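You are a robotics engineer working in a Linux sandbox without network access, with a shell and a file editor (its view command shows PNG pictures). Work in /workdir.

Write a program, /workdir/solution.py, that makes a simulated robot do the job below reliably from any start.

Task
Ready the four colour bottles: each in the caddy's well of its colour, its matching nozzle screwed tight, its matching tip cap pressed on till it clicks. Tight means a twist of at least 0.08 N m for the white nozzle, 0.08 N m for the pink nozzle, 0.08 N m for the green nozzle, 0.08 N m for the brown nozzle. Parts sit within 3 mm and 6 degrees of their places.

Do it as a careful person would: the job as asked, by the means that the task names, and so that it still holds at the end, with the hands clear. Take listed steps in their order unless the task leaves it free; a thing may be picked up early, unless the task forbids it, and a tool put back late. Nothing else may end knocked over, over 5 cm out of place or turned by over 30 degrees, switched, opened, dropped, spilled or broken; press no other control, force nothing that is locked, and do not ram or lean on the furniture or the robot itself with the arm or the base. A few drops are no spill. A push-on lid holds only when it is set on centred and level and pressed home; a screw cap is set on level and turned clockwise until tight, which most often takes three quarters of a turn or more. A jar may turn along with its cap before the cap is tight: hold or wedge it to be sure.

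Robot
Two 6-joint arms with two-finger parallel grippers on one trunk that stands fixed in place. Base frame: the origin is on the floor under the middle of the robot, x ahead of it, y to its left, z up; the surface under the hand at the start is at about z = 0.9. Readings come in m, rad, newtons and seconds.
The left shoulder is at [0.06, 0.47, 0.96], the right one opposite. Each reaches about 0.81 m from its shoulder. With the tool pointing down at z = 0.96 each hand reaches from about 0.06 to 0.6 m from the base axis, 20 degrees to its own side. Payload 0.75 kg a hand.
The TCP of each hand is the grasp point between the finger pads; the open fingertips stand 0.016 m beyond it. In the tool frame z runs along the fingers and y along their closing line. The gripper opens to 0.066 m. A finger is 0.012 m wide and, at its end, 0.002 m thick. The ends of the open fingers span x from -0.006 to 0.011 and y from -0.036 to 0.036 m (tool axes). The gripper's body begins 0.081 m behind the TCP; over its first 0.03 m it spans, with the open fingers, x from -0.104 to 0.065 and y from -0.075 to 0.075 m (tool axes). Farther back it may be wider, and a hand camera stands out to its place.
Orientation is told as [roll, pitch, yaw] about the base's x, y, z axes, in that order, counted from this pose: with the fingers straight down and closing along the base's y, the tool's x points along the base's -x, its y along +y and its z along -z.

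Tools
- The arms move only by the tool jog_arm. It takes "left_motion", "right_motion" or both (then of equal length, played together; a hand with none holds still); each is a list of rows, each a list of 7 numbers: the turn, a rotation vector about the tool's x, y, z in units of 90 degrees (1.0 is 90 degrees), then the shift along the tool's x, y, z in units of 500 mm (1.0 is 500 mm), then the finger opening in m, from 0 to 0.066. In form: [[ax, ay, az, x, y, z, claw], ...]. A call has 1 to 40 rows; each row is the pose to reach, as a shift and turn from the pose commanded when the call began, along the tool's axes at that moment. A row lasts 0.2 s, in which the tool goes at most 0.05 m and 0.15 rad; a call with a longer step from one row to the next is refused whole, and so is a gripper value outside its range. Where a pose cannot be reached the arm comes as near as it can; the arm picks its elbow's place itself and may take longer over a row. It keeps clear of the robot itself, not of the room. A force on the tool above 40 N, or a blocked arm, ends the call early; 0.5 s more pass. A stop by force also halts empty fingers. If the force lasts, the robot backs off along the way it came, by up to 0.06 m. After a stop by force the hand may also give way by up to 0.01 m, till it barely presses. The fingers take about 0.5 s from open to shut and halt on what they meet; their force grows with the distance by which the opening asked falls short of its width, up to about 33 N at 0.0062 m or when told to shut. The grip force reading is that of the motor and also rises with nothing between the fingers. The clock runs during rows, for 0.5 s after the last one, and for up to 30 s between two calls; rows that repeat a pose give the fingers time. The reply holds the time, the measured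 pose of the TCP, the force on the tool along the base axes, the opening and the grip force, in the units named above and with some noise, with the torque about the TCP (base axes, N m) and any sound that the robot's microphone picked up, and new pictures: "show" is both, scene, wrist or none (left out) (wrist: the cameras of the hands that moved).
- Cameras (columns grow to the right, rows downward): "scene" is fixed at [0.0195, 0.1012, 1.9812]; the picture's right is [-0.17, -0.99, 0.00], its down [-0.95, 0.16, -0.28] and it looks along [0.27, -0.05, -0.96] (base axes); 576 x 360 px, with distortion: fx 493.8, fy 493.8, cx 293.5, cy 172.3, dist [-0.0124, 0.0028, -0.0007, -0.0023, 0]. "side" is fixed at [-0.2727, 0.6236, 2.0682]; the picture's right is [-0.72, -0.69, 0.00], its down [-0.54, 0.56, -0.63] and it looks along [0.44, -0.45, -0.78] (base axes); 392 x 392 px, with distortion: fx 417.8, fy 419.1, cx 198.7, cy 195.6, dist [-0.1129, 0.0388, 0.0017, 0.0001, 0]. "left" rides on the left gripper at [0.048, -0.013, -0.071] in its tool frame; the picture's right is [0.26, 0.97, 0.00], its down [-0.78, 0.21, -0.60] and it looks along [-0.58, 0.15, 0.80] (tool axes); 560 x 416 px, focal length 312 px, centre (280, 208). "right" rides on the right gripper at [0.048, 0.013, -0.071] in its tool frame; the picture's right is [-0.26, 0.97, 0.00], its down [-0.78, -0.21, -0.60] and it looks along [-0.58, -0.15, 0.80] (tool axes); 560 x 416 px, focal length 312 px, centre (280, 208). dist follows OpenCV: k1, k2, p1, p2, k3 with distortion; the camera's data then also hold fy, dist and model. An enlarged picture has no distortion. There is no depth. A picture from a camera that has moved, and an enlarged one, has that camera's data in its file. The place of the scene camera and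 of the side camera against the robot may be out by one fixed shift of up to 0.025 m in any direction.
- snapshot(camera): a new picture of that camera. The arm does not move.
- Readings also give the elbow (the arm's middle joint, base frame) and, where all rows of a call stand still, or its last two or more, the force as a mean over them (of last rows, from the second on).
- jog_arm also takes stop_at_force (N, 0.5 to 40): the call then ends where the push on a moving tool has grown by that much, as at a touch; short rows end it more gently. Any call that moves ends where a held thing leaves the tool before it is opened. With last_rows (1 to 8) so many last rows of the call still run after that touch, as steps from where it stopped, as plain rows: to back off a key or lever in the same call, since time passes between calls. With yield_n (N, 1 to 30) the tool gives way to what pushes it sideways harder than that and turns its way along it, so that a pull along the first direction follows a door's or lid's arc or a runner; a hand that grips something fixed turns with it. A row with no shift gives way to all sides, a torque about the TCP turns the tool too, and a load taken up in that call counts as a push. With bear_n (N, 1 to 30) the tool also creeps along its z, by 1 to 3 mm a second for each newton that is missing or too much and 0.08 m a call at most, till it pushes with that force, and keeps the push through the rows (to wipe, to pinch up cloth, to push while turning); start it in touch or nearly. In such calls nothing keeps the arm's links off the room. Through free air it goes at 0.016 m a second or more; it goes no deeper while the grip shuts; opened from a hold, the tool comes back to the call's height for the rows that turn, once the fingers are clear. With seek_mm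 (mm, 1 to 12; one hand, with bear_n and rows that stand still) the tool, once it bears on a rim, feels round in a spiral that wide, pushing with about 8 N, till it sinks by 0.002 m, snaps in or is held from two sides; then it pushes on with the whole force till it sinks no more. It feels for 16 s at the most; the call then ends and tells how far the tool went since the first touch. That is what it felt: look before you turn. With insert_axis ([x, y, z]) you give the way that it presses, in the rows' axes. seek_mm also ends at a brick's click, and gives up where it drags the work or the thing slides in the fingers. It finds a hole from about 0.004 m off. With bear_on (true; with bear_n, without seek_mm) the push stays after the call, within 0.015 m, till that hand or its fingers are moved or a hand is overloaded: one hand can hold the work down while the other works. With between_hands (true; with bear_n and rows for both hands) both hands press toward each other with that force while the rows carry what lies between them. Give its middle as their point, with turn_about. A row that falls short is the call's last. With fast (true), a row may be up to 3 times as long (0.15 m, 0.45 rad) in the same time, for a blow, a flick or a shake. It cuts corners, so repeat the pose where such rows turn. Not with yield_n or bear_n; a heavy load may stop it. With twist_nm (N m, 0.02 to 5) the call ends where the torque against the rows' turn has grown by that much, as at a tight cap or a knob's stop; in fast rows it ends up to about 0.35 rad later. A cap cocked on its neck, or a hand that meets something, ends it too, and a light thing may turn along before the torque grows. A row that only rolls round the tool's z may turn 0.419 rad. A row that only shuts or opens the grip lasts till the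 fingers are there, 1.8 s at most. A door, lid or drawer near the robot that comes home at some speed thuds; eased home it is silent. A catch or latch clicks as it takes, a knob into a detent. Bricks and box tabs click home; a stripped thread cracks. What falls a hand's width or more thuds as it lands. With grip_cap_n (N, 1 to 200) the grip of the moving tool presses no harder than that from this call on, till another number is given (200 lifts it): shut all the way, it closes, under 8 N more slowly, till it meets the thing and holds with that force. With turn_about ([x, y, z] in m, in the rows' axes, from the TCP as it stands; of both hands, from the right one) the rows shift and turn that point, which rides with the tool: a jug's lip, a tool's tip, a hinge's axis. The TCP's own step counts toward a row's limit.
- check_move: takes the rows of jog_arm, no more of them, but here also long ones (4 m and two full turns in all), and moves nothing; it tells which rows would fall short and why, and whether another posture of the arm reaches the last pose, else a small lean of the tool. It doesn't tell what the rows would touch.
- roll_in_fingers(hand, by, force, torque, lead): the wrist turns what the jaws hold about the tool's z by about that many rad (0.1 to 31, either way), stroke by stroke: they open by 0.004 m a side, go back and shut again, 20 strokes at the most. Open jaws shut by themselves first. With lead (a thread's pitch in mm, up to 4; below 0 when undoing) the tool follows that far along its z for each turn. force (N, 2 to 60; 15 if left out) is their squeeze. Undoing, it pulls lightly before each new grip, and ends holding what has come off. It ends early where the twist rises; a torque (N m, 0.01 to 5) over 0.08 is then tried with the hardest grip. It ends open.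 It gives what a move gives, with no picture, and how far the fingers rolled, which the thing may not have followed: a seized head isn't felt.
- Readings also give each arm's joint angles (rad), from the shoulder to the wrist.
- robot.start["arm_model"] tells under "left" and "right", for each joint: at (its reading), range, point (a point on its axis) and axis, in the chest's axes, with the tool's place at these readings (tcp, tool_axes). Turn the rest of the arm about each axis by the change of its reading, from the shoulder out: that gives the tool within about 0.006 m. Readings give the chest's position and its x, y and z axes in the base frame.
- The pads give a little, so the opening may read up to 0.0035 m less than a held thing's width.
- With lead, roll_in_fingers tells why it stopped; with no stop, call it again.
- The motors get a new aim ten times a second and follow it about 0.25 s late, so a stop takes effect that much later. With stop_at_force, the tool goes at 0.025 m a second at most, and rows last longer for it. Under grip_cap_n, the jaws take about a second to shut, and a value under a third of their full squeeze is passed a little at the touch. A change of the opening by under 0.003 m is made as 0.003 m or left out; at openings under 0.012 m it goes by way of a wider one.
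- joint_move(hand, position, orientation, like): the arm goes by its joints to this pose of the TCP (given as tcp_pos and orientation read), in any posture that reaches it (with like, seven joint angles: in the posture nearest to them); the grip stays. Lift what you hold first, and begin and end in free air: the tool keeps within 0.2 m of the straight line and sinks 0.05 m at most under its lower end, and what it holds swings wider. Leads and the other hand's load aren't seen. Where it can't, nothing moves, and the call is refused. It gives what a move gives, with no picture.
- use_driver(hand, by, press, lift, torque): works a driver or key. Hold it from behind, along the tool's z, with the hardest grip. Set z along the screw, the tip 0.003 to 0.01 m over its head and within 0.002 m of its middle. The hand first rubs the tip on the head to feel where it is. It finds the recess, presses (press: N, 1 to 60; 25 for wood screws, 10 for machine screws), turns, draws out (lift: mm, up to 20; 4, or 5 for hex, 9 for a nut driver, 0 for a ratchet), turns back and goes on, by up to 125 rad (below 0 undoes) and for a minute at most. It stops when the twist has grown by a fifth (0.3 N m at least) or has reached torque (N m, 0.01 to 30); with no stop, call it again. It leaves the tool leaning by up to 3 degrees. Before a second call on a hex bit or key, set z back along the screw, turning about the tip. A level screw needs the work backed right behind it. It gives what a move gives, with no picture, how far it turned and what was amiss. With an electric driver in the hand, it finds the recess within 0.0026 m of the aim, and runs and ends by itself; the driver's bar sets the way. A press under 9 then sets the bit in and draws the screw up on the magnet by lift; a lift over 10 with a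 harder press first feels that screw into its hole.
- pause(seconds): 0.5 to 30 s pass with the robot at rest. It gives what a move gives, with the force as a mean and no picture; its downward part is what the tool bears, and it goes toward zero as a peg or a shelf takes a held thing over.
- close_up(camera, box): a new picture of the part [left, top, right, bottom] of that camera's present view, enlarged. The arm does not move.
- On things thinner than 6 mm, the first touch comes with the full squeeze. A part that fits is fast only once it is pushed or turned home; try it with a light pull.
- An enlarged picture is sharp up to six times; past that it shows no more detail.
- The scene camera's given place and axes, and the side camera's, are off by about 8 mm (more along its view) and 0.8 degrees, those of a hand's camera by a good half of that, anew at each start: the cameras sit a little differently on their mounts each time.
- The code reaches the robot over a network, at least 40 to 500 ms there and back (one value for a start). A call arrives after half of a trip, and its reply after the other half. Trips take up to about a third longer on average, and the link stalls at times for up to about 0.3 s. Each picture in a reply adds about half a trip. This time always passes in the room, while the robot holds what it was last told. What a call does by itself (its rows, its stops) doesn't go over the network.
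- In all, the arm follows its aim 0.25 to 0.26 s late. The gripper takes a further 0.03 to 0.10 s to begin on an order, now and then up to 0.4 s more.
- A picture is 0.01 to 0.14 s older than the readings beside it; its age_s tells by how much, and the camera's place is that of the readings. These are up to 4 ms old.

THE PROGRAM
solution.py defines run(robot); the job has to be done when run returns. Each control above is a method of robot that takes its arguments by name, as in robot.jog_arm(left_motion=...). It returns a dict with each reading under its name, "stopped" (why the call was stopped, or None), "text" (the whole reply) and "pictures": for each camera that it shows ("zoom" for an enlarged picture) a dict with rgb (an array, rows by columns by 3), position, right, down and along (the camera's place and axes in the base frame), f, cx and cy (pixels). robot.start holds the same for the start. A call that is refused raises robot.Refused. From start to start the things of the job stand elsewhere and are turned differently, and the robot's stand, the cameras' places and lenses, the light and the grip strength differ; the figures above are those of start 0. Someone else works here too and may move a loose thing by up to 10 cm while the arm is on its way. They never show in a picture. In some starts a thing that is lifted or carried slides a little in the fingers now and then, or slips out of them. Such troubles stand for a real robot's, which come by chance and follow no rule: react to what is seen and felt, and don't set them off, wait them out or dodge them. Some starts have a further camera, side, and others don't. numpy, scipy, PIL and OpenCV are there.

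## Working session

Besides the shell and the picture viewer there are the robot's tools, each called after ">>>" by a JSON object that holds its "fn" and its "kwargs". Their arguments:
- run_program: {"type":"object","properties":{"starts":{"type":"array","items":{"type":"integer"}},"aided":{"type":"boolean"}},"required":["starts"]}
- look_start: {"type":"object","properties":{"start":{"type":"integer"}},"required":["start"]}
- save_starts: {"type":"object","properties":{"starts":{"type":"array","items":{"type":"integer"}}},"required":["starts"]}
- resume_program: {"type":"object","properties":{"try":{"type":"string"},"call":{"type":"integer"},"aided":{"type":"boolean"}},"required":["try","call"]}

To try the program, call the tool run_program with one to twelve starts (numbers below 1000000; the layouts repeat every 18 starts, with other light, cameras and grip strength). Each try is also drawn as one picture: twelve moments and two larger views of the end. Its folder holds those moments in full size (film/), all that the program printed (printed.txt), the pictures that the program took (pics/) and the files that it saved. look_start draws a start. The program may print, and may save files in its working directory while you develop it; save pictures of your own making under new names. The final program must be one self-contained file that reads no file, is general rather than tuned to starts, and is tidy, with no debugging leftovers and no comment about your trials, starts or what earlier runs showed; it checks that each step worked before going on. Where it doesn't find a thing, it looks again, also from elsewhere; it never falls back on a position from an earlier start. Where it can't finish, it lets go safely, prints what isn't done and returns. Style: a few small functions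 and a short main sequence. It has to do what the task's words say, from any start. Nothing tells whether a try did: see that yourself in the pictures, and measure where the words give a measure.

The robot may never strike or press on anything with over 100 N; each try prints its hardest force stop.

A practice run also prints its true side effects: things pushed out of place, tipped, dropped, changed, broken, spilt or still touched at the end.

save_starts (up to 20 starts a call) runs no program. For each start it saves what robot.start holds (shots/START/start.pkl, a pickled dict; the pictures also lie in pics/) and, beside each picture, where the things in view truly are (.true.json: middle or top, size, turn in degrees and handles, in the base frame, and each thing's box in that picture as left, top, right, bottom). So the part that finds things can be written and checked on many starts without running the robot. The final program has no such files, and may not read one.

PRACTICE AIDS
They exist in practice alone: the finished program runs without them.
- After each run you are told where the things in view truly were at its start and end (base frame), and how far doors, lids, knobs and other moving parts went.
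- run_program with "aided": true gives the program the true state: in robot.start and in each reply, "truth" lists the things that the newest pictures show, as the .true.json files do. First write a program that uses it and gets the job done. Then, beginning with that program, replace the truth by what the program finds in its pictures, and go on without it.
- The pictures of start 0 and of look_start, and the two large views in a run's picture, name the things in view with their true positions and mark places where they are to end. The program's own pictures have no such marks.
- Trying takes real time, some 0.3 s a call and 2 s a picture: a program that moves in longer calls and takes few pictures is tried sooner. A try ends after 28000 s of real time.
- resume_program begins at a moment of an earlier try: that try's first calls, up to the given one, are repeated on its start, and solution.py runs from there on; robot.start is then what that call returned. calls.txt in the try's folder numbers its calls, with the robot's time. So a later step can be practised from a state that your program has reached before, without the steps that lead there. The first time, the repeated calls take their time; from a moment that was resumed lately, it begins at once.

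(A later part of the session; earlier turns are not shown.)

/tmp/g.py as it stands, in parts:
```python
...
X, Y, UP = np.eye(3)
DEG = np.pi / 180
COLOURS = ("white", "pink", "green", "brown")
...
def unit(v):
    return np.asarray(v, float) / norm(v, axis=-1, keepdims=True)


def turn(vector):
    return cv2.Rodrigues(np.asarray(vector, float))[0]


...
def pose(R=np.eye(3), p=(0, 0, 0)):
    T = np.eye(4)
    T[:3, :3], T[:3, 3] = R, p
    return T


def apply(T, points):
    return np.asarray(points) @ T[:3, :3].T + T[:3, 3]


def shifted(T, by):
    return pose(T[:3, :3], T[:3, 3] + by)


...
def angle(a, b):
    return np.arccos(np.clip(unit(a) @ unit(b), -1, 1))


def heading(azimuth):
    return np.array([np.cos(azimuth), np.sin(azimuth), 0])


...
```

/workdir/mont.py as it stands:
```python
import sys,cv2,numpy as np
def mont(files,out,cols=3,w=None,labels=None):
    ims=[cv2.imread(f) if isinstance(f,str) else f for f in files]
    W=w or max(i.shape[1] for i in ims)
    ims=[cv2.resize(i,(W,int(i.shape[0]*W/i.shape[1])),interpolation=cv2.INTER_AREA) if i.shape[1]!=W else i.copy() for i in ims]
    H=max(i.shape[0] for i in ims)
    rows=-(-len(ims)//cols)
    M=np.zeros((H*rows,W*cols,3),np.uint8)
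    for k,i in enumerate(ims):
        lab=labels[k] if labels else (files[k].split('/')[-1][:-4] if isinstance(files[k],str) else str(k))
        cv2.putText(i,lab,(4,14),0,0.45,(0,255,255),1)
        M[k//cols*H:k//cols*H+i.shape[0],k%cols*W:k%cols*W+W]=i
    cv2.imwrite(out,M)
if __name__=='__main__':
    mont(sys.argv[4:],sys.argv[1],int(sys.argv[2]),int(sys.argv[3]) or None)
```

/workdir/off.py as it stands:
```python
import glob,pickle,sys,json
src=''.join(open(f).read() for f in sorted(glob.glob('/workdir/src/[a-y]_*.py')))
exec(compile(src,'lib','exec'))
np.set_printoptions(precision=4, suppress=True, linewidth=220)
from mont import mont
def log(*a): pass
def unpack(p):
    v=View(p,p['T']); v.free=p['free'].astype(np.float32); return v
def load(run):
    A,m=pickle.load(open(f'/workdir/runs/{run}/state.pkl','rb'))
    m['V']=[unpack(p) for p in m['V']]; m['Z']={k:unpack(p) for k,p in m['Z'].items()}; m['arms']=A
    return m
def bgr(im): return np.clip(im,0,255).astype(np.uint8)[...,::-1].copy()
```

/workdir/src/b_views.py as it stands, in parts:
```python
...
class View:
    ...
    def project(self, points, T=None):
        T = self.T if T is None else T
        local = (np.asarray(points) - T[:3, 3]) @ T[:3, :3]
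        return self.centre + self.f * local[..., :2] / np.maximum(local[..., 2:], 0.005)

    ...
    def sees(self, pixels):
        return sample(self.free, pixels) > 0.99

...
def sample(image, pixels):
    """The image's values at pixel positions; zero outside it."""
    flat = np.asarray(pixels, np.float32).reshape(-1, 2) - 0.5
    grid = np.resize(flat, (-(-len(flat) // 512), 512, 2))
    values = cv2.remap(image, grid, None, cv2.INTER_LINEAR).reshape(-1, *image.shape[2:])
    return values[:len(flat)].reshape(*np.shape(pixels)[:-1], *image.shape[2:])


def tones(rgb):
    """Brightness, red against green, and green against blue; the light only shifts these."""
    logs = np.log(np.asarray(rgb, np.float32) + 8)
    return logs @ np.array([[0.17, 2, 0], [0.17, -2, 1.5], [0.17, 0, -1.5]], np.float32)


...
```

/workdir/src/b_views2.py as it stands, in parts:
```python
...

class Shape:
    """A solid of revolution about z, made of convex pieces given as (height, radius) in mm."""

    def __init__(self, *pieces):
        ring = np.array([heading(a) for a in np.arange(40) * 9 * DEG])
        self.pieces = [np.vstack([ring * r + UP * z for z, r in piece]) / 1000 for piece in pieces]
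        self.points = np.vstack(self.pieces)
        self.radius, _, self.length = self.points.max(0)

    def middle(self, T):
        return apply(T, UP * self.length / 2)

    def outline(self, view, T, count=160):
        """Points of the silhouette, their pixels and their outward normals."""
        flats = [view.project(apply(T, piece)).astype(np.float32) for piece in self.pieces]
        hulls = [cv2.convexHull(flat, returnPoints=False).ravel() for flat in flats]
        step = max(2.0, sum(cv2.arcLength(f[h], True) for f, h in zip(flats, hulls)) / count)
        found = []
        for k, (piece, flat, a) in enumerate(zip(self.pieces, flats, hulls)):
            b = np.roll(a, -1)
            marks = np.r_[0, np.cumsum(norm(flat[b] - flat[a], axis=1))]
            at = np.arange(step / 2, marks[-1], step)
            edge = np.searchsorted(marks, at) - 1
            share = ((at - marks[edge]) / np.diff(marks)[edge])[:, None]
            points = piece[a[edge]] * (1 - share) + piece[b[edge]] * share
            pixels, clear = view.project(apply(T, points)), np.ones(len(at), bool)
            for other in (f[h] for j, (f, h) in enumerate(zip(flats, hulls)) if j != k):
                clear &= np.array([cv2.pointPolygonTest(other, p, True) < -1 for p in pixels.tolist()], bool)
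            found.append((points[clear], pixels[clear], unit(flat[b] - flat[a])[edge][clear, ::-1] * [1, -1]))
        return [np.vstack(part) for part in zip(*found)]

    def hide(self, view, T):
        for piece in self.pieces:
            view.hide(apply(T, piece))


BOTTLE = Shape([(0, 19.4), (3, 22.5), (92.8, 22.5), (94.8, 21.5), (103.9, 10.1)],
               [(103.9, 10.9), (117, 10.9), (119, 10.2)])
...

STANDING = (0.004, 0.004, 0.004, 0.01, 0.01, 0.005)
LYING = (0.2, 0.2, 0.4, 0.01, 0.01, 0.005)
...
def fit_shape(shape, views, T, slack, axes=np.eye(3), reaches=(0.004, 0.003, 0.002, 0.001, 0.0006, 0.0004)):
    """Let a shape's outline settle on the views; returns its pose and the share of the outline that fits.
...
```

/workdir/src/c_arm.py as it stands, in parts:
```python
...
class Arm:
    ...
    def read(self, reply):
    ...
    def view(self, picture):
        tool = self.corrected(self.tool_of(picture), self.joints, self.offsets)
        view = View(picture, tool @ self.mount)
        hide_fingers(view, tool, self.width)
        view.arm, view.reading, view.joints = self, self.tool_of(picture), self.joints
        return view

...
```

View /workdir/v/m.png

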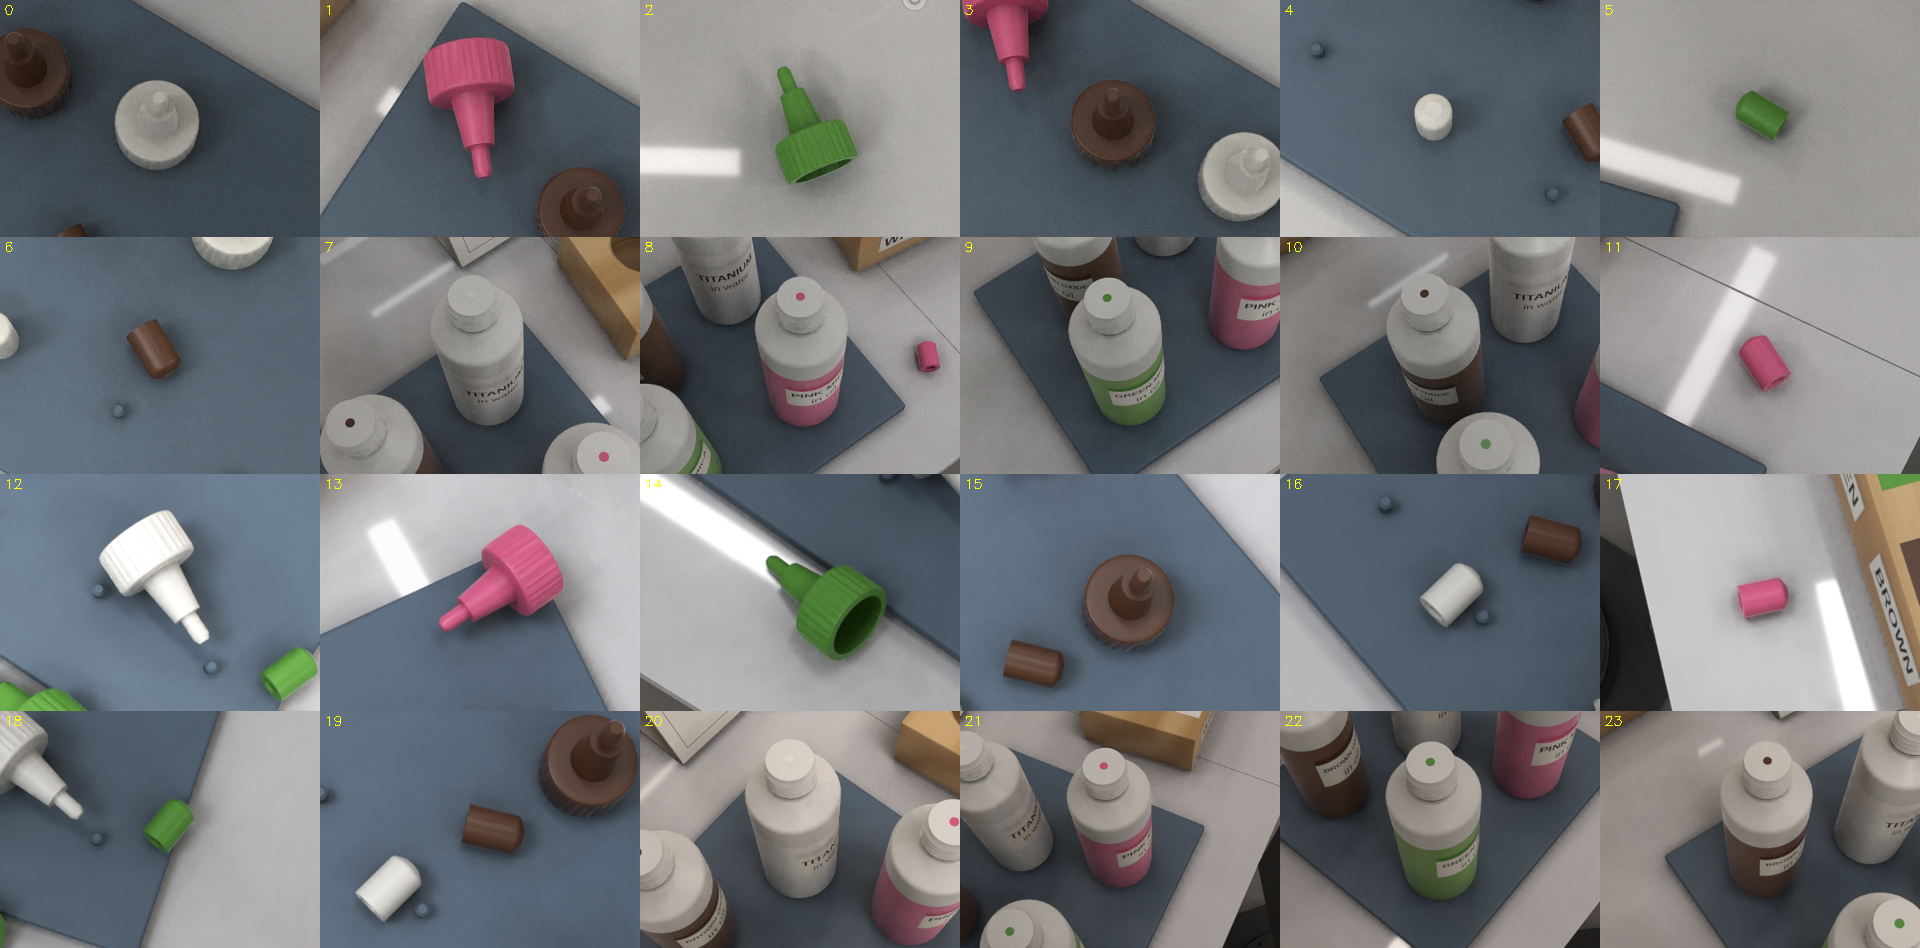

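```bash
cd /workdir && python3 - <<'E'
s=open('src/b_views2.py').read()
a=s.index('class Shape:'); b=s.index('    def middle(self, T):')
s=s[:a]+'''class Shape:
    """A solid of revolution about z, made of convex pieces given as (height, radius) in mm.

    It can rest at the given tilts (degrees) and is held at grip: (height, width, depth in the fingers) in mm.
    """

    def __init__(self, name, pieces, tilts=(0,), grip=(0, 0, 0)):
        ring = np.array([heading(a) for a in np.arange(40) * 9 * DEG])
        self.pieces = [np.vstack([ring * r + UP * z for z, r in piece]) / 1000 for piece in pieces]
        self.name, self.tilts, self.points = name, np.array(tilts) * DEG, np.vstack(self.pieces)
        self.radius, _, self.length = self.points.max(0)
        self.grip, self.width, self.depth = np.array(grip) / 1000
        self.drums = np.array([(p[:, 2].min(), p[:, 2].max(), p[:, 0].max()) for p in self.pieces])

    def resting(self, spot, tilt, azimuth):
        """Its pose when it rests with its middle over the spot."""
        T = pose(turn(UP * azimuth) @ turn(Y * tilt))
        return shifted(T, spot - np.r_[self.middle(T)[:2], self.foot(T)])

    def foot(self, T):
        return apply(T, self.points)[:, 2].min()

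    def distance(self, T, points):
        """How far the points lie outside it."""
        local = (points - T[:3, 3]) @ T[:3, :3]
        out, z = norm(local[:, :2], axis=1), local[:, 2]
        return np.min([np.maximum(out - r, np.maximum(low - z, z - high)) for low, high, r in self.drums], 0)

'''+s[b:]
a=s.index('BOTTLE = Shape'); b=s.index('STANDING =')
s=s[:a]+'''BOTTLE = Shape("bottle", [[(0, 19.4), (3, 22.5), (92.8, 22.5), (94.8, 21.5), (103.9, 10.1)],
                          [(103.9, 10.9), (117, 10.9), (119, 10.2)]], (0, 90), (113, 21.8, 6.5))
NOZZLE = Shape("nozzle", [[(0, 14.85), (0.3, 15), (15, 15), (15.7, 14.3)], [(15.7, 7.2), (33.7, 5.15)],
                          [(33.7, 2.96), (42.7, 2.96), (44.8, 1.83)]], (0, 90, 114), (9, 30, 6))
CAP = Shape("tip cap", [[(0, 6.5), (16.3, 6.5), (17.3, 5.97), (19, 3)]], (0, 90), (9.5, 13, 4.5))
PEG = Shape("peg", [[(0, 2.5), (6, 2.5)]])

'''+s[b:]
s+='''

HUES = dict(pink=-18, brown=21, green=128, board=214)


def likeness(rgb, colour):
    """How much (0 to 1) pixels look like the colour."""
    light, a, b = np.moveaxis(tones(rgb), -1, 0)
    if colour == "white":
        return np.exp(-(a * a + b * b) / 0.03) * np.clip((light - 2.1) / 0.2, 0, 1)
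    off = np.angle((a + 1j * b) * np.exp(-1j * HUES[colour] * DEG))
    return np.exp(-(off / 0.35) ** 2) * np.clip(np.hypot(a, b) / 0.15 - 0.8, 0, 1)


def colour_of(shape, view, T):
    """The colour that the shape's lower half shows toward the camera, or None."""
    side = unit(apply(inv(T), view.T[:3, 3]) * [1, 1, 0] + 1e-9) * shape.radius * 0.8
    points = [turn(UP * a) @ side + UP * h * shape.drums[0, 1]
              for a in np.linspace(-0.9, 0.9, 9) for h in np.linspace(0.12, 0.6, 9)]
    pixels = view.project(apply(T, points))
    shown = sample(view.image, pixels)[view.sees(pixels)]
    shares = {c: likeness(shown, c).sum() / max(len(shown), 10) * (0.5 if c == "white" else 1) for c in COLOURS}
    return max(shares, key=shares.get) if max(shares.values()) > 0.2 else None


def rough_poses(shape, view, spot, span, tilts):
    """Resting poses near the spot, best first, ranked by the contrast across their outlines."""
    step, ranked = shape.radius / 7 + 0.0001, []
    grid = np.arange(-span, span + 1e-9, step)
    shifts = np.array([(x, y, 0) for x in grid for y in grid])
    for tilt in tilts:
        for azimuth in np.arange(0, 360, 10 if tilt else 360) * DEG:
            T = shape.resting(spot, tilt, azimuth)
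            points, pixels, normals = shape.outline(view, T, 50)
            slides = view.project(shape.middle(T) + shifts) - view.project(shape.middle(T))
            across = normals * 0.8 * step * view.f / norm(spot - view.T[:3, 3])
            inner, outer = (pixels + slides[:, None] + side * across for side in (-1, 1))
            contrast = norm(sample(view.image, inner) - sample(view.image, outer), axis=-1)
            score = (np.sqrt(np.minimum(contrast / 50, 1)) * view.sees(inner) * view.sees(outer)).mean(1)
            ranked.append((score.max(), shifted(T, shifts[score.argmax()])))
    return [T for score, T in sorted(ranked, key=lambda entry: -entry[0])]


def recognise(shape, view, spot, span, tilts):
    """The pose near the spot at which the shape fits the view best, and the share of its outline that fits."""
    starts = []
    for T in rough_poses(shape, view, spot, span, tilts):
        if len(starts) < 6 and all(angle(T[:3, 2], other[:3, 2]) > 0.38 for other in starts):
            starts.append(T)
    reaches = np.geomspace(shape.radius / 4, 0.0004, 6)
    fits = [fit_shape(shape, [view], T, STANDING if T[2, 2] > 0.99 else LYING, reaches=reaches) for T in starts]
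    return max(fits, key=lambda fit: fit[1])
'''
open('src/b_views2.py','w').write(s)
E
cat >> off.py <<'E'
def drawn(view, items, text=''):
    im = bgr(view.rgb)
    for shape, T in items:
        for q in np.clip(shape.outline(view, T)[1], -9, 2000): cv2.circle(im, (int(q[0] * 4) - 2, int(q[1] * 4) - 2), 6, (0, 255, 255), -1, cv2.LINE_AA, 2)
    cv2.putText(im,text,(4,400),0,1,(0,0,255),2)
    return im
SH={'bottle':BOTTLE,'nozzle':NOZZLE,'cap':CAP}
E
cat > dev/an14.py <<'E'
import sys,time,warnings; sys.path.insert(0,'/workdir'); warnings.simplefilter('ignore')
from off import *
rng=np.random.default_rng(0); bad=[]; P={}
for s in (8,12,13,7,3,11,14,10):
    m=load(f'027_start{s}'); out=[]; t0=time.time()
    for n,v in m['Z'].items():
        sh=SH[n.split()[-1]]; t=m['TR'][n]; c=np.array(t['centre'])
        spot=np.r_[c[:2]+rng.uniform(-.6,.6,2)*sh.radius,.904]
        T,q=recognise(sh,v,spot,sh.radius+.006,sh.tilts[:1] if sh is BOTTLE else sh.tilts)
        col=colour_of(sh,v,T); e=(sh.middle(T)-c)*1e3; tilt=angle(T[:3,2],UP)/DEG
        P[s,n]=T
        ok=col==n.split()[0] and abs(tilt-t['tilt'])<8 and norm(e[:2])<9
        out.append('%s%s %.2f %+.1f%s'%(n[0],sh.name[0],q,e[2],'' if ok else ' BAD %s %d %s'%(col,tilt,e.round(0))))
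        if not ok or q<.8: bad.append(drawn(v,[(sh,T)],'%d %.2f'%(s,q)))
    print(s,' | '.join(out),round(time.time()-t0))
if bad: mont(bad[:24],'v/m.png',6,320)
pickle.dump(P,open('poses.pkl','wb'))
E
python3 dev/an14.py
```

```text
8 wn 0.99 +3.1 | pn 0.98 +2.1 | gn 0.95 +1.6 | bn 0.77 -6.9 | wt 0.97 +2.0 | pt 0.91 +2.4 | gt 0.92 +3.6 | bt 0.96 -2.1 | wb 0.96 +2.8 | pb 0.96 +2.2 | gb 0.96 +2.9 | bb 0.84 +2.6 2
12 wn 0.99 +4.6 | pn 0.94 +5.3 | gn 0.90 +2.9 | bn 0.83 +0.5 | wt 1.00 +3.5 | gt 0.95 -0.3 | bt 0.99 +0.2 | wb 0.99 +1.7 | pb 0.96 +1.8 | gb 0.95 +2.0 | bb 0.83 +2.1 | pt 0.89 -0.3 2
13 wn 0.99 +4.0 BAD white 90 [8. 5. 4.] | pn 0.88 +1.2 BAD pink 89 [12.  8.  1.] | gn 0.96 +4.9 BAD green 92 [8. 8. 5.] | bn 0.72 -7.0 BAD brown 0 [11.  8. -7.] | wt 1.00 +2.4 BAD white 90 [8. 5. 2.] | pt 1.00 +1.6 BAD pink 89 [9. 8. 2.] | gt 0.99 +2.4 | bt 0.71 +2.5 | wb 0.91 +2.0 | pb 0.96 +1.3 | gb 0.97 +0.9 BAD green 0 [-5.  8.  1.] | bb 0.96 +1.0 BAD brown 0 [-4.  9.  1.] 2
7 wn 0.99 +2.4 BAD white 0 [9. 0. 2.] | pn 0.87 +2.9 BAD pink 89 [ 9. -3.  3.] | gn 0.74 -7.0 BAD green 0 [10.  3. -7.] | bn 0.94 +0.6 | wt 1.00 +1.6 | pt 0.98 +2.1 BAD pink 89 [9. 0. 2.] | gt 0.84 -0.2 BAD green 96 [ 9.  3. -0.] | bt 0.97 -0.6 BAD brown 88 [ 9.  1. -1.] | wb 0.95 +1.9 | pb 0.96 +2.3 | gb 0.98 +2.4 | bb 0.91 +2.6 2
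3 wn 0.99 +2.3 | pn 0.95 +2.0 | gn 0.97 +0.8 | bn 0.80 -3.5 | wt 1.00 +1.2 | pt 0.98 +0.8 | gt 0.96 -0.1 | bt 0.95 -3.5 | wb 0.97 +1.1 | pb 0.96 +0.6 | gb 0.98 +0.7 | bb 0.94 +1.0 2
11 wn 0.99 +2.8 | pn 0.86 +1.8 | gn 0.86 +1.0 BAD green 106 [-3. -1.  1.] | bn 0.71 -9.3 | wt 1.00 +0.9 | gt 0.93 -3.4 | bt 0.96 -2.3 BAD pink 0 [-2.  0. -2.] | wb 0.90 +1.2 | pb 0.96 -0.0 | gb 0.96 +1.1 | bb 0.88 +1.5 | pt 0.96 +0.8 2
14 wn 0.82 +3.2 | pn 0.90 +2.6 | gn 0.96 +1.6 | bn 0.92 +0.8 | wt 0.98 +3.1 | pt 0.91 +0.3 | gt 0.87 -4.9 BAD green 78 [ 2. -2. -5.] | bt 0.99 -4.0 | wb 0.96 +2.5 | pb 0.93 +3.0 | gb 0.96 +2.2 | bb 0.87 +2.8 2
10 wn 0.73 +2.6 | pn 0.80 +1.2 | gn 0.93 +0.5 | bn 0.67 -6.5 | wt 1.00 +1.8 | pt 0.94 +0.7 | gt 0.97 -0.2 | bt 1.00 -2.8 | wb 0.47 -2.2 | pb 0.59 -1.6 | gb 0.47 -3.2 | bb 0.43 +0.5 2
```

```bash
cd /workdir && ls && cat build.sh && wc -l src/* dev/* && cat src/a_geometry.py src/b_views.py
```

```text
__pycache__
build.sh
dev
layouts.pkl
mont.py
off.py
pics
plot.py
poses.pkl
reach.py
runs
shots
solution.py
src
start0
tools_truth.py
v
#!/bin/bash
# build.sh experiment.py... : library + development helpers + the experiment
cd /workdir; cat src/[a-y]_*.py dev/head.py "$@" > solution.py; python3 -m py_compile solution.py
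    137 src/a_geometry.py
    214 src/b_views.py
    148 src/b_views2.py
    140 src/c_arm.py
     86 src/d_calib.py
      0 dev/__pycache__
     22 dev/an1.py
     31 dev/an10.py
     14 dev/an11.py
     23 dev/an12.py
     16 dev/an13.py
     17 dev/an14.py
     37 dev/an2.py
     24 dev/an3.py
      6 dev/an4.py
     44 dev/an5.py
     63 dev/an6.py
     40 dev/an7.py
     14 dev/an8.py
     12 dev/an9.py
     64 dev/base.py
     25 dev/e1.py
     10 dev/e10.py
     33 dev/e11.py
     14 dev/e12.py
     12 dev/e2.py
     13 dev/e3.py
     26 dev/e4.py
      6 dev/e5.py
     19 dev/e6.py
     13 dev/e7.py
     20 dev/e8.py
     32 dev/e9.py
     39 dev/fing.py
     47 dev/fit.py
     45 dev/head.py
     54 dev/ph.py
     52 dev/prof.py
     11 dev/setup.py
     38 dev/t1.py
   1661 totalwc: dev/__pycache__: Is a directory
```

```bash
cd /workdir && cat src/b_views2.py src/c_arm.py src/d_calib.py
```

```text
# ---------------------------------------------------------------- bottles, nozzles and caps

class Shape:
    """A solid of revolution about z, made of convex pieces given as (height, radius) in mm.

    It can rest at the given tilts (degrees) and is held at grip: (height, width, depth in the fingers) in mm.
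    """

    def __init__(self, name, pieces, tilts=(0,), grip=(0, 0, 0)):
        ring = np.array([heading(a) for a in np.arange(40) * 9 * DEG])
        self.pieces = [np.vstack([ring * r + UP * z for z, r in piece]) / 1000 for piece in pieces]
        self.name, self.tilts, self.points = name, np.array(tilts) * DEG, np.vstack(self.pieces)
        self.radius, _, self.length = self.points.max(0)
        self.grip, self.width, self.depth = np.array(grip) / 1000
        self.drums = np.array([(p[:, 2].min(), p[:, 2].max(), p[:, 0].max()) for p in self.pieces])

    def resting(self, spot, tilt, azimuth):
        """Its pose when it rests with its middle over the spot."""
        T = pose(turn(UP * azimuth) @ turn(Y * tilt))
        return shifted(T, spot - np.r_[self.middle(T)[:2], self.foot(T)])

    def foot(self, T):
        return apply(T, self.points)[:, 2].min()

    def distance(self, T, points):
        """How far the points lie outside it."""
        local = (points - T[:3, 3]) @ T[:3, :3]
        out, z = norm(local[:, :2], axis=1), local[:, 2]
        return np.min([np.maximum(out - r, np.maximum(low - z, z - high)) for low, high, r in self.drums], 0)

    def middle(self, T):
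        return apply(T, UP * self.length / 2)

    def outline(self, view, T, count=160):
        """Points of the silhouette, their pixels and their outward normals."""
        flats = [view.project(apply(T, piece)).astype(np.float32) for piece in self.pieces]
        hulls = [cv2.convexHull(flat, returnPoints=False).ravel() for flat in flats]
        step = max(2.0, sum(cv2.arcLength(f[h], True) for f, h in zip(flats, hulls)) / count)
        found = []
        for k, (piece, flat, a) in enumerate(zip(self.pieces, flats, hulls)):
            b = np.roll(a, -1)
            marks = np.r_[0, np.cumsum(norm(flat[b] - flat[a], axis=1))]
            at = np.arange(step / 2, marks[-1], step)
            edge = np.searchsorted(marks, at) - 1
            share = ((at - marks[edge]) / np.diff(marks)[edge])[:, None]
            points = piece[a[edge]] * (1 - share) + piece[b[edge]] * share
            pixels, clear = view.project(apply(T, points)), np.ones(len(at), bool)
            for other in (f[h] for j, (f, h) in enumerate(zip(flats, hulls)) if j != k):
                clear &= np.array([cv2.pointPolygonTest(other, p, True) < -1 for p in pixels.tolist()], bool)
            found.append((points[clear], pixels[clear], unit(flat[b] - flat[a])[edge][clear, ::-1] * [1, -1]))
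        return [np.vstack(part) for part in zip(*found)]

    def hide(self, view, T):
        for piece in self.pieces:
            view.hide(apply(T, piece))


BOTTLE = Shape("bottle", [[(0, 19.4), (3, 22.5), (92.8, 22.5), (94.8, 21.5), (103.9, 10.1)],
                          [(103.9, 10.9), (117, 10.9), (119, 10.2)]], (0, 90), (113, 21.8, 6.5))
NOZZLE = Shape("nozzle", [[(0, 14.85), (0.3, 15), (15, 15), (15.7, 14.3)], [(15.7, 7.2), (33.7, 5.15)],
                          [(33.7, 2.96), (42.7, 2.96), (44.8, 1.83)]], (0, 90, 114), (9, 30, 6))
CAP = Shape("tip cap", [[(0, 6.5), (16.3, 6.5), (17.3, 5.97), (19, 3)]], (0, 90), (9.5, 13, 4.5))
PEG = Shape("peg", [[(0, 2.5), (6, 2.5)]])

STANDING = (0.004, 0.004, 0.004, 0.01, 0.01, 0.005)
LYING = (0.2, 0.2, 0.4, 0.01, 0.01, 0.005)
GRIPPED = (0.01, 0.1, 0.01, 0.002, 0.0003, 0.002)


def fit_shape(shape, views, T, slack, axes=np.eye(3), reaches=(0.004, 0.003, 0.002, 0.001, 0.0006, 0.0004)):
    """Let a shape's outline settle on the views; returns its pose and the share of the outline that fits.

    Slack tells how far it may turn about and shift along the given axes.
    """
    middle, step = pose(p=shape.middle(T)), np.zeros(6)

    def moved(x):
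        return middle @ pose(turn(axes @ (step + x)[:3]), axes @ (step + x)[3:]) @ inv(middle) @ T

    for reach in reaches:
        now = moved(0)
        sizes = [norm(shape.middle(now) - v.T[:3, 3]) / v.f for v in views]
        traces = [Trace(v, *shape.outline(v, now), max(1.5, reach / size), 2) for v, size in zip(views, sizes)]
        x = np.zeros(6)
        for _ in range(3):
            misses = np.array([np.concatenate([t.misses(P) * size for t, size in zip(traces, sizes)])
                               for P in map(moved, x + np.eye(7, 6, -1) * 1e-5)])
            slopes, noise = (misses[1:] - misses[0]) / 1e-5, reach / 4
            weighted = slopes / (noise ** 2 + misses[0] ** 2) / 4
            x -= np.linalg.solve(weighted @ slopes.T + np.diag(np.power(slack, -2.0)),
                                 weighted @ misses[0] + (step + x) / np.square(slack))
        step += x
    good = sum((abs(t.misses(moved(0))) < max(0.7, 0.00025 / size)).sum() for t, size in zip(traces, sizes))
    return moved(0), good / max(sum(t.shown for t in traces), 30)


HUES = dict(pink=-18, brown=21, green=128, board=214)


def likeness(rgb, colour):
    """How much (0 to 1) pixels look like the colour."""
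    light, a, b = np.moveaxis(tones(rgb), -1, 0)
    if colour == "white":
        return np.exp(-(a * a + b * b) / 0.03) * np.clip((light - 2.1) / 0.2, 0, 1)
    off = np.angle((a + 1j * b) * np.exp(-1j * HUES[colour] * DEG))
    return np.exp(-(off / 0.35) ** 2) * np.clip(np.hypot(a, b) / 0.15 - 0.8, 0, 1)


def colour_of(shape, view, T):
    """The colour that the shape's lower half shows toward the camera, or None."""
    side = unit(apply(inv(T), view.T[:3, 3]) * [1, 1, 0] + 1e-9) * shape.radius * 0.8
    points = [turn(UP * a) @ side + UP * h * shape.drums[0, 1]
              for a in np.linspace(-0.9, 0.9, 9) for h in np.linspace(0.12, 0.6, 9)]
    pixels = view.project(apply(T, points))
    shown = sample(view.image, pixels)[view.sees(pixels)]
    shares = {c: likeness(shown, c).sum() / max(len(shown), 10) * (0.5 if c == "white" else 1) for c in COLOURS}
    return max(shares, key=shares.get) if max(shares.values()) > 0.2 else None


def rough_poses(shape, view, spot, span, tilts):
    """Resting poses near the spot, best first, ranked by the contrast across their outlines."""
    step, ranked = shape.radius / 7 + 0.0001, []
    grid = np.arange(-span, span + 1e-9, step)
    shifts = np.array([(x, y, 0) for x in grid for y in grid])
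    for tilt in tilts:
        for azimuth in np.arange(0, 360, 10 if tilt else 360) * DEG:
            T = shape.resting(spot, tilt, azimuth)
            points, pixels, normals = shape.outline(view, T, 50)
            slides = view.project(shape.middle(T) + shifts) - view.project(shape.middle(T))
            across = normals * 0.8 * step * view.f / norm(spot - view.T[:3, 3])
            inner, outer = (pixels + slides[:, None] + side * across for side in (-1, 1))
            contrast = norm(sample(view.image, inner) - sample(view.image, outer), axis=-1)
            score = (np.sqrt(np.minimum(contrast / 50, 1)) * view.sees(inner) * view.sees(outer)).mean(1)
            ranked.append((score.max(), shifted(T, shifts[score.argmax()])))
    return [T for score, T in sorted(ranked, key=lambda entry: -entry[0])]


def recognise(shape, view, spot, span, tilts):
    """The pose near the spot at which the shape fits the view best, and the share of its outline that fits."""
    starts = []
    for T in rough_poses(shape, view, spot, span, tilts):
        if len(starts) < 6 and all(angle(T[:3, 2], other[:3, 2]) > 0.38 for other in starts):
            starts.append(T)
    reaches = np.geomspace(shape.radius / 4, 0.0004, 6)
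    fits = [fit_shape(shape, [view], T, STANDING if T[2, 2] > 0.99 else LYING, reaches=reaches) for T in starts]
    return max(fits, key=lambda fit: fit[1])


# ---------------------------------------------------------------- an arm

OPEN = 0.066
FRICTION = np.array([0.003, 0.006, 0.006, 0, 0, 0])


class Arm:
    """One arm: its calibration, where its tool truly is, and its moves."""

    def __init__(self, robot, side):
        self.robot, self.side, self.sign = robot, side, 1 if side == "right" else -1
        self.shoulder = np.add(robot.start["chest position"], robot.start["arm_model"][side]["point"][1])
        self.signs = np.array([self.sign, 1, 1, self.sign, 1, self.sign])
        look = unit([-0.5767, -0.1529 * self.sign, 0.8025])
        right = unit(np.cross([-0.7757, -0.2056 * self.sign, -0.5966], look))
        self.listed_mount = pose(np.stack([right, np.cross(look, right), look], 1),
                                 [0.04804, 0.01275 * self.sign, -0.0709])
        self.mount, self.offsets, self.biases = self.listed_mount, np.zeros(11), []
        self.lead, self.trim, self.held = np.zeros(6), np.zeros(6), None
        self.read(robot.start)
        self.opening = self.width
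        self.aim = forward(self.shoulder, self.joints - sag(self.shoulder, self.joints))

    def read(self, reply):
        self.reply, value = reply, lambda name: np.array(reply[f"{self.side}_{name}"])
        self.joints = value("joint angles")[[0, 1, 3, 4, 5, 6]] * self.signs
        self.width, self.force = float(value("gripper_width")), value("wrist_force")
        self.reading = pose(Rotation.from_euler("xyz", value("orientation")).as_matrix() @ np.diag([-1, 1, -1]),
                            value("tcp_pos"))
        if self.side in reply.get("pictures", {}):
            self.biases.append(between(self.reading, self.tool_of(reply["pictures"][self.side])))
        if self.biases:
            self.reading = nudged(self.reading, np.mean(self.biases, 0))
        return reply

    def tool_of(self, picture):
        return camera_pose(picture) @ inv(self.listed_mount)

    def base(self, offsets):
        return pose(turn(np.r_[offsets[6:8], 0]), self.shoulder + offsets[8:]) @ pose(p=-self.shoulder)

    def corrected(self, reading, joints, offsets):
        """The true pose for a reading, given the errors of the six joints and of the arm's base."""
        return (self.base(offsets) @ forward(self.shoulder, joints + offsets[:6])
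                @ inv(forward(self.shoulder, joints)) @ reading)

    @property
    def tool(self):
        return self.corrected(self.reading, self.joints, self.offsets)

    def reach(self, T, like=None, margin=0.0):
        return inverse(self.shoulder, inv(self.base(self.offsets)) @ T, like, margin)

    def command(self, T, like):
        """The joint angles to ask for so that the tool truly comes to T."""
        q = self.reach(T, like)
        if q is None:
            raise Trouble(f"the {self.side} arm cannot reach {T[:3, 3].round(3)}")
        return q - self.offsets[:6] - sag(self.shoulder, q) + self.trim

    def send(self, aims, **options):
        """Jog through commanded poses."""
        aims = [T for A, B in zip([self.aim] + aims, aims) for T in line(A, B, 0.045, 0.14)]
        for start in range(0, len(aims), 14):
            steps = [inv(self.aim) @ T for T in aims[start:start + 14]]
            rows = [[*rotvec(S[:3, :3]) / (90 * DEG), *S[:3, 3] / 0.5, self.opening] for S in steps]
            self.read(self.robot.jog_arm(**{self.side + "_motion": np.array(rows).tolist()}, **options))
            self.aim = self.aim @ steps[-1]
            if self.reply["stopped"]:
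                self.aim = forward(self.shoulder, self.joints - sag(self.shoulder, self.joints))
                return False
        return True

    def follow(self, path, **options):
        """Move through these true poses, leading each joint by its friction."""
        like, aims = self.command(self.tool, self.joints), []
        for T in path:
            last, like = like, self.command(T, like)
            self.lead = np.clip(self.lead + 4 * (like - last), -FRICTION, FRICTION)
            aims.append(forward(self.shoulder, like + self.lead))
        return self.send(aims, **options)

    def glide(self, goal, step=0.035, **options):
        return self.follow(line(self.tool, goal, step, 0.11), **options)

    def settle(self, goal, across=0.0008, height=0.0015, tries=7):
        """Work the joints past their friction till the tool rests at the goal."""
        for _ in range(tries):
            miss = between(self.tool, goal)
            if norm(miss[3:5]) < across and abs(miss[5]) < height and norm(miss[:3]) < 0.015:
                return True
            error = self.command(goal, self.joints) - self.command(self.tool, self.joints)
            self.trim = np.clip(self.trim + 0.4 * error, -0.03, 0.03)
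            self.lead = np.clip(self.lead + 1.2 * error, -FRICTION, FRICTION)
            self.send([forward(self.shoulder, self.command(goal, self.joints) + self.lead)])
        return False

    def jump(self, goal, like=None):
        """Go by the joints, through free air."""
        q = self.command(goal, self.joints if like is None else like)
        self.aim = forward(self.shoulder, q)
        orientation = Rotation.from_matrix(self.aim[:3, :3] @ np.diag([-1, 1, -1])).as_euler("xyz")
        self.read(self.robot.joint_move(hand=self.side, position=self.aim[:3, 3].tolist(),
                                        orientation=orientation.tolist(),
                                        like=np.insert(q * self.signs, 2, 0).tolist()))

    def grip(self, opening, **options):
        self.opening = opening
        self.send([self.aim] * 2, **options)

    def view(self, picture):
        tool = self.corrected(self.tool_of(picture), self.joints, self.offsets)
        view = View(picture, tool @ self.mount)
        hide_fingers(view, tool, self.width)
        view.arm, view.reading, view.joints = self, self.tool_of(picture), self.joints
        return view

    def look(self):
        return self.view(self.robot.snapshot(camera=self.side)["pictures"][self.side])

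    def zoom(self, points):
        """An enlarged picture of where these points lie."""
        lens = self.robot.start["pictures"][self.side]
        pixels, size = View(lens, self.tool @ self.mount).project(points), np.array(np.shape(lens["rgb"])[1::-1])
        low, high = np.clip(pixels.min(0), 0, size), np.clip(pixels.max(0), 0, size)
        half = size / 2 * np.clip(((high - low + 30) / size).max(), 1 / 5, 1)
        middle = np.clip((low + high) / 2, half, size - half)
        box = np.r_[middle - half, middle + half].round().astype(int).tolist()
        return self.view(self.robot.close_up(camera=self.side, box=box)["pictures"]["zoom"])

    def vantages(self, eye, target):
        """Tool poses and postures that put the camera at eye, with the target clear of the fingers."""
        ray = frame(self.mount[:3, :3] @ [0, -0.15, 1], self.mount[:3, 3])
        poses = [frame(np.subtract(target, eye), eye) @ pose(turn(UP * spin)) @ inv(ray)
                 for spin in np.arange(0, 360, 15) * DEG]
        ways = [(T, self.reach(T, self.joints, 0.15)) for T in poses]
        ways = [(T, q) for T, q in ways if q is not None and q[2] > 0.5 and q[4] > 0.3]
        return sorted(ways, key=lambda way: norm(way[1][3:] - self.joints[3:]) + abs(way[1][3]))


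# ---------------------------------------------------------------- calibration

def measure_mount(arm):
    """Find the camera's true place on the hand from pictures of the fingers at two openings."""
    shots = []
    for opening in (0.036, OPEN):
        arm.grip(opening, show="wrist")
        shots.append((View(arm.reply["pictures"][arm.side], np.eye(4)), arm.width))
    arm.mount, share = fit_mount(arm.listed_mount, shots[::-1])
    return share


def adjust(arms, traces, caddy):
    """Fit the joint offsets, the mounts and the caddy's place to all edges seen; returns the caddy's pose."""
    mounts, offsets = [a.mount for a in arms], [a.offsets for a in arms]

    def unpack(x):
        return ([o + x[3 + 17 * k:14 + 17 * k] for k, o in enumerate(offsets)],
                [nudged(m, x[14 + 17 * k:20 + 17 * k]) for k, m in enumerate(mounts)],
                nudged(caddy, np.r_[0, 0, x[:3], 0]))

    def misses(x):
        new_offsets, new_mounts, place = unpack(x)
        found = []
        for t in traces:
            k = arms.index(t.view.arm)
            found.append(t.misses(place, arms[k].corrected(t.view.reading, t.view.joints, new_offsets[k])
                                  @ new_mounts[k]))
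        return found

    def residuals(x):
        drift = [between(a.fingers_mount, m) * np.repeat([3000, 15000], 3) for a, m in zip(arms, unpack(x)[1])]
        loose = [o * [120, 240, 240, 40, 40, 40, 500, 500, 1000, 1000, 1000] for o in unpack(x)[0]]
        return np.concatenate(misses(x) + drift + loose + [x[:3] * 20])

    x = least_squares(residuals, np.zeros(3 + 17 * len(arms)), x_scale=0.01, max_nfev=6).x
    new_offsets, new_mounts, place = unpack(x)
    for arm, o, m in zip(arms, new_offsets, new_mounts):
        arm.offsets, arm.mount = o, m
    return place, [np.sqrt(np.mean(m ** 2)) for m in misses(x)]


def inliers(trace, caddy):
    """Keep the edges of a trace that agree with one pose of the caddy."""
    settled = nudged(caddy, least_squares(lambda x: trace.misses(nudged(caddy, x)), np.zeros(6),
                                          loss="soft_l1", f_scale=0.3, x_scale=0.01).x)
    keep = abs(trace.misses(settled)) < 0.6
    trace.points, trace.found, trace.normals = trace.points[keep], trace.found[keep], trace.normals[keep]
    return trace


def yaw_of(T):
    return np.arctan2(T[1, 0], T[0, 0])


def calibrate(arms, caddy):
    traces = []
    for arm in arms:
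        arm.fingers_mount = arm.mount
    for arm in arms:
        count = 0
        for off, tilt, roll, back in ((-10, 10, 0, 0.17), (25, 20, 0, 0.2), (-35, 25, 60, 0.19), (20, 30, 140, 0.16),
                                     (-20, 45, 150, 0.2), (10, 20, -70, 0.22), (-25, 30, -130, 0.2)):
            target = caddy[:3, 3] - 0.03 * arm.sign * Y
            R = leaning(np.arctan2(*(target - arm.shoulder)[1::-1]) + arm.sign * off * DEG, tilt * DEG,
                        arm.sign * roll * DEG)
            ray = R @ arm.mount[:3, :3] @ unit([0, -0.22, 1])
            T = pose(R, target + ray * back / ray[2] * 1.3 - R @ arm.mount[:3, 3])
            q = arm.reach(T, margin=0.15)
            while q is None or q[2] < 0.6 or T[0, 3] > target[0]:
                T = shifted(T, 0.01 * unit((arm.shoulder - T[:3, 3]) * [1, 1, 0]))
                q = arm.reach(T, margin=0.15)
            arm.jump(T, q)
            view = arm.look()
            guess, match = search_caddy(view, caddy[:3, 3], 0.07 if count < 2 else 0.012,
                                        yaw_of(caddy) + np.arange(-9, 10, 3) * DEG)
            trace = trace_caddy(view, guess)
            if trace:
                traces.append(inliers(trace, guess))
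                count += 1
                caddy, fits = adjust(arms, traces, caddy)
            log("calib", arm.side, T[:3, 3].round(2), q.round(1), round(match, 2), trace and len(trace.points), np.round(fits, 2))
        arm.jump(pose(leaning(0, 0), [0.27, -0.47 * arm.sign, 1.15]))
    return caddy
```

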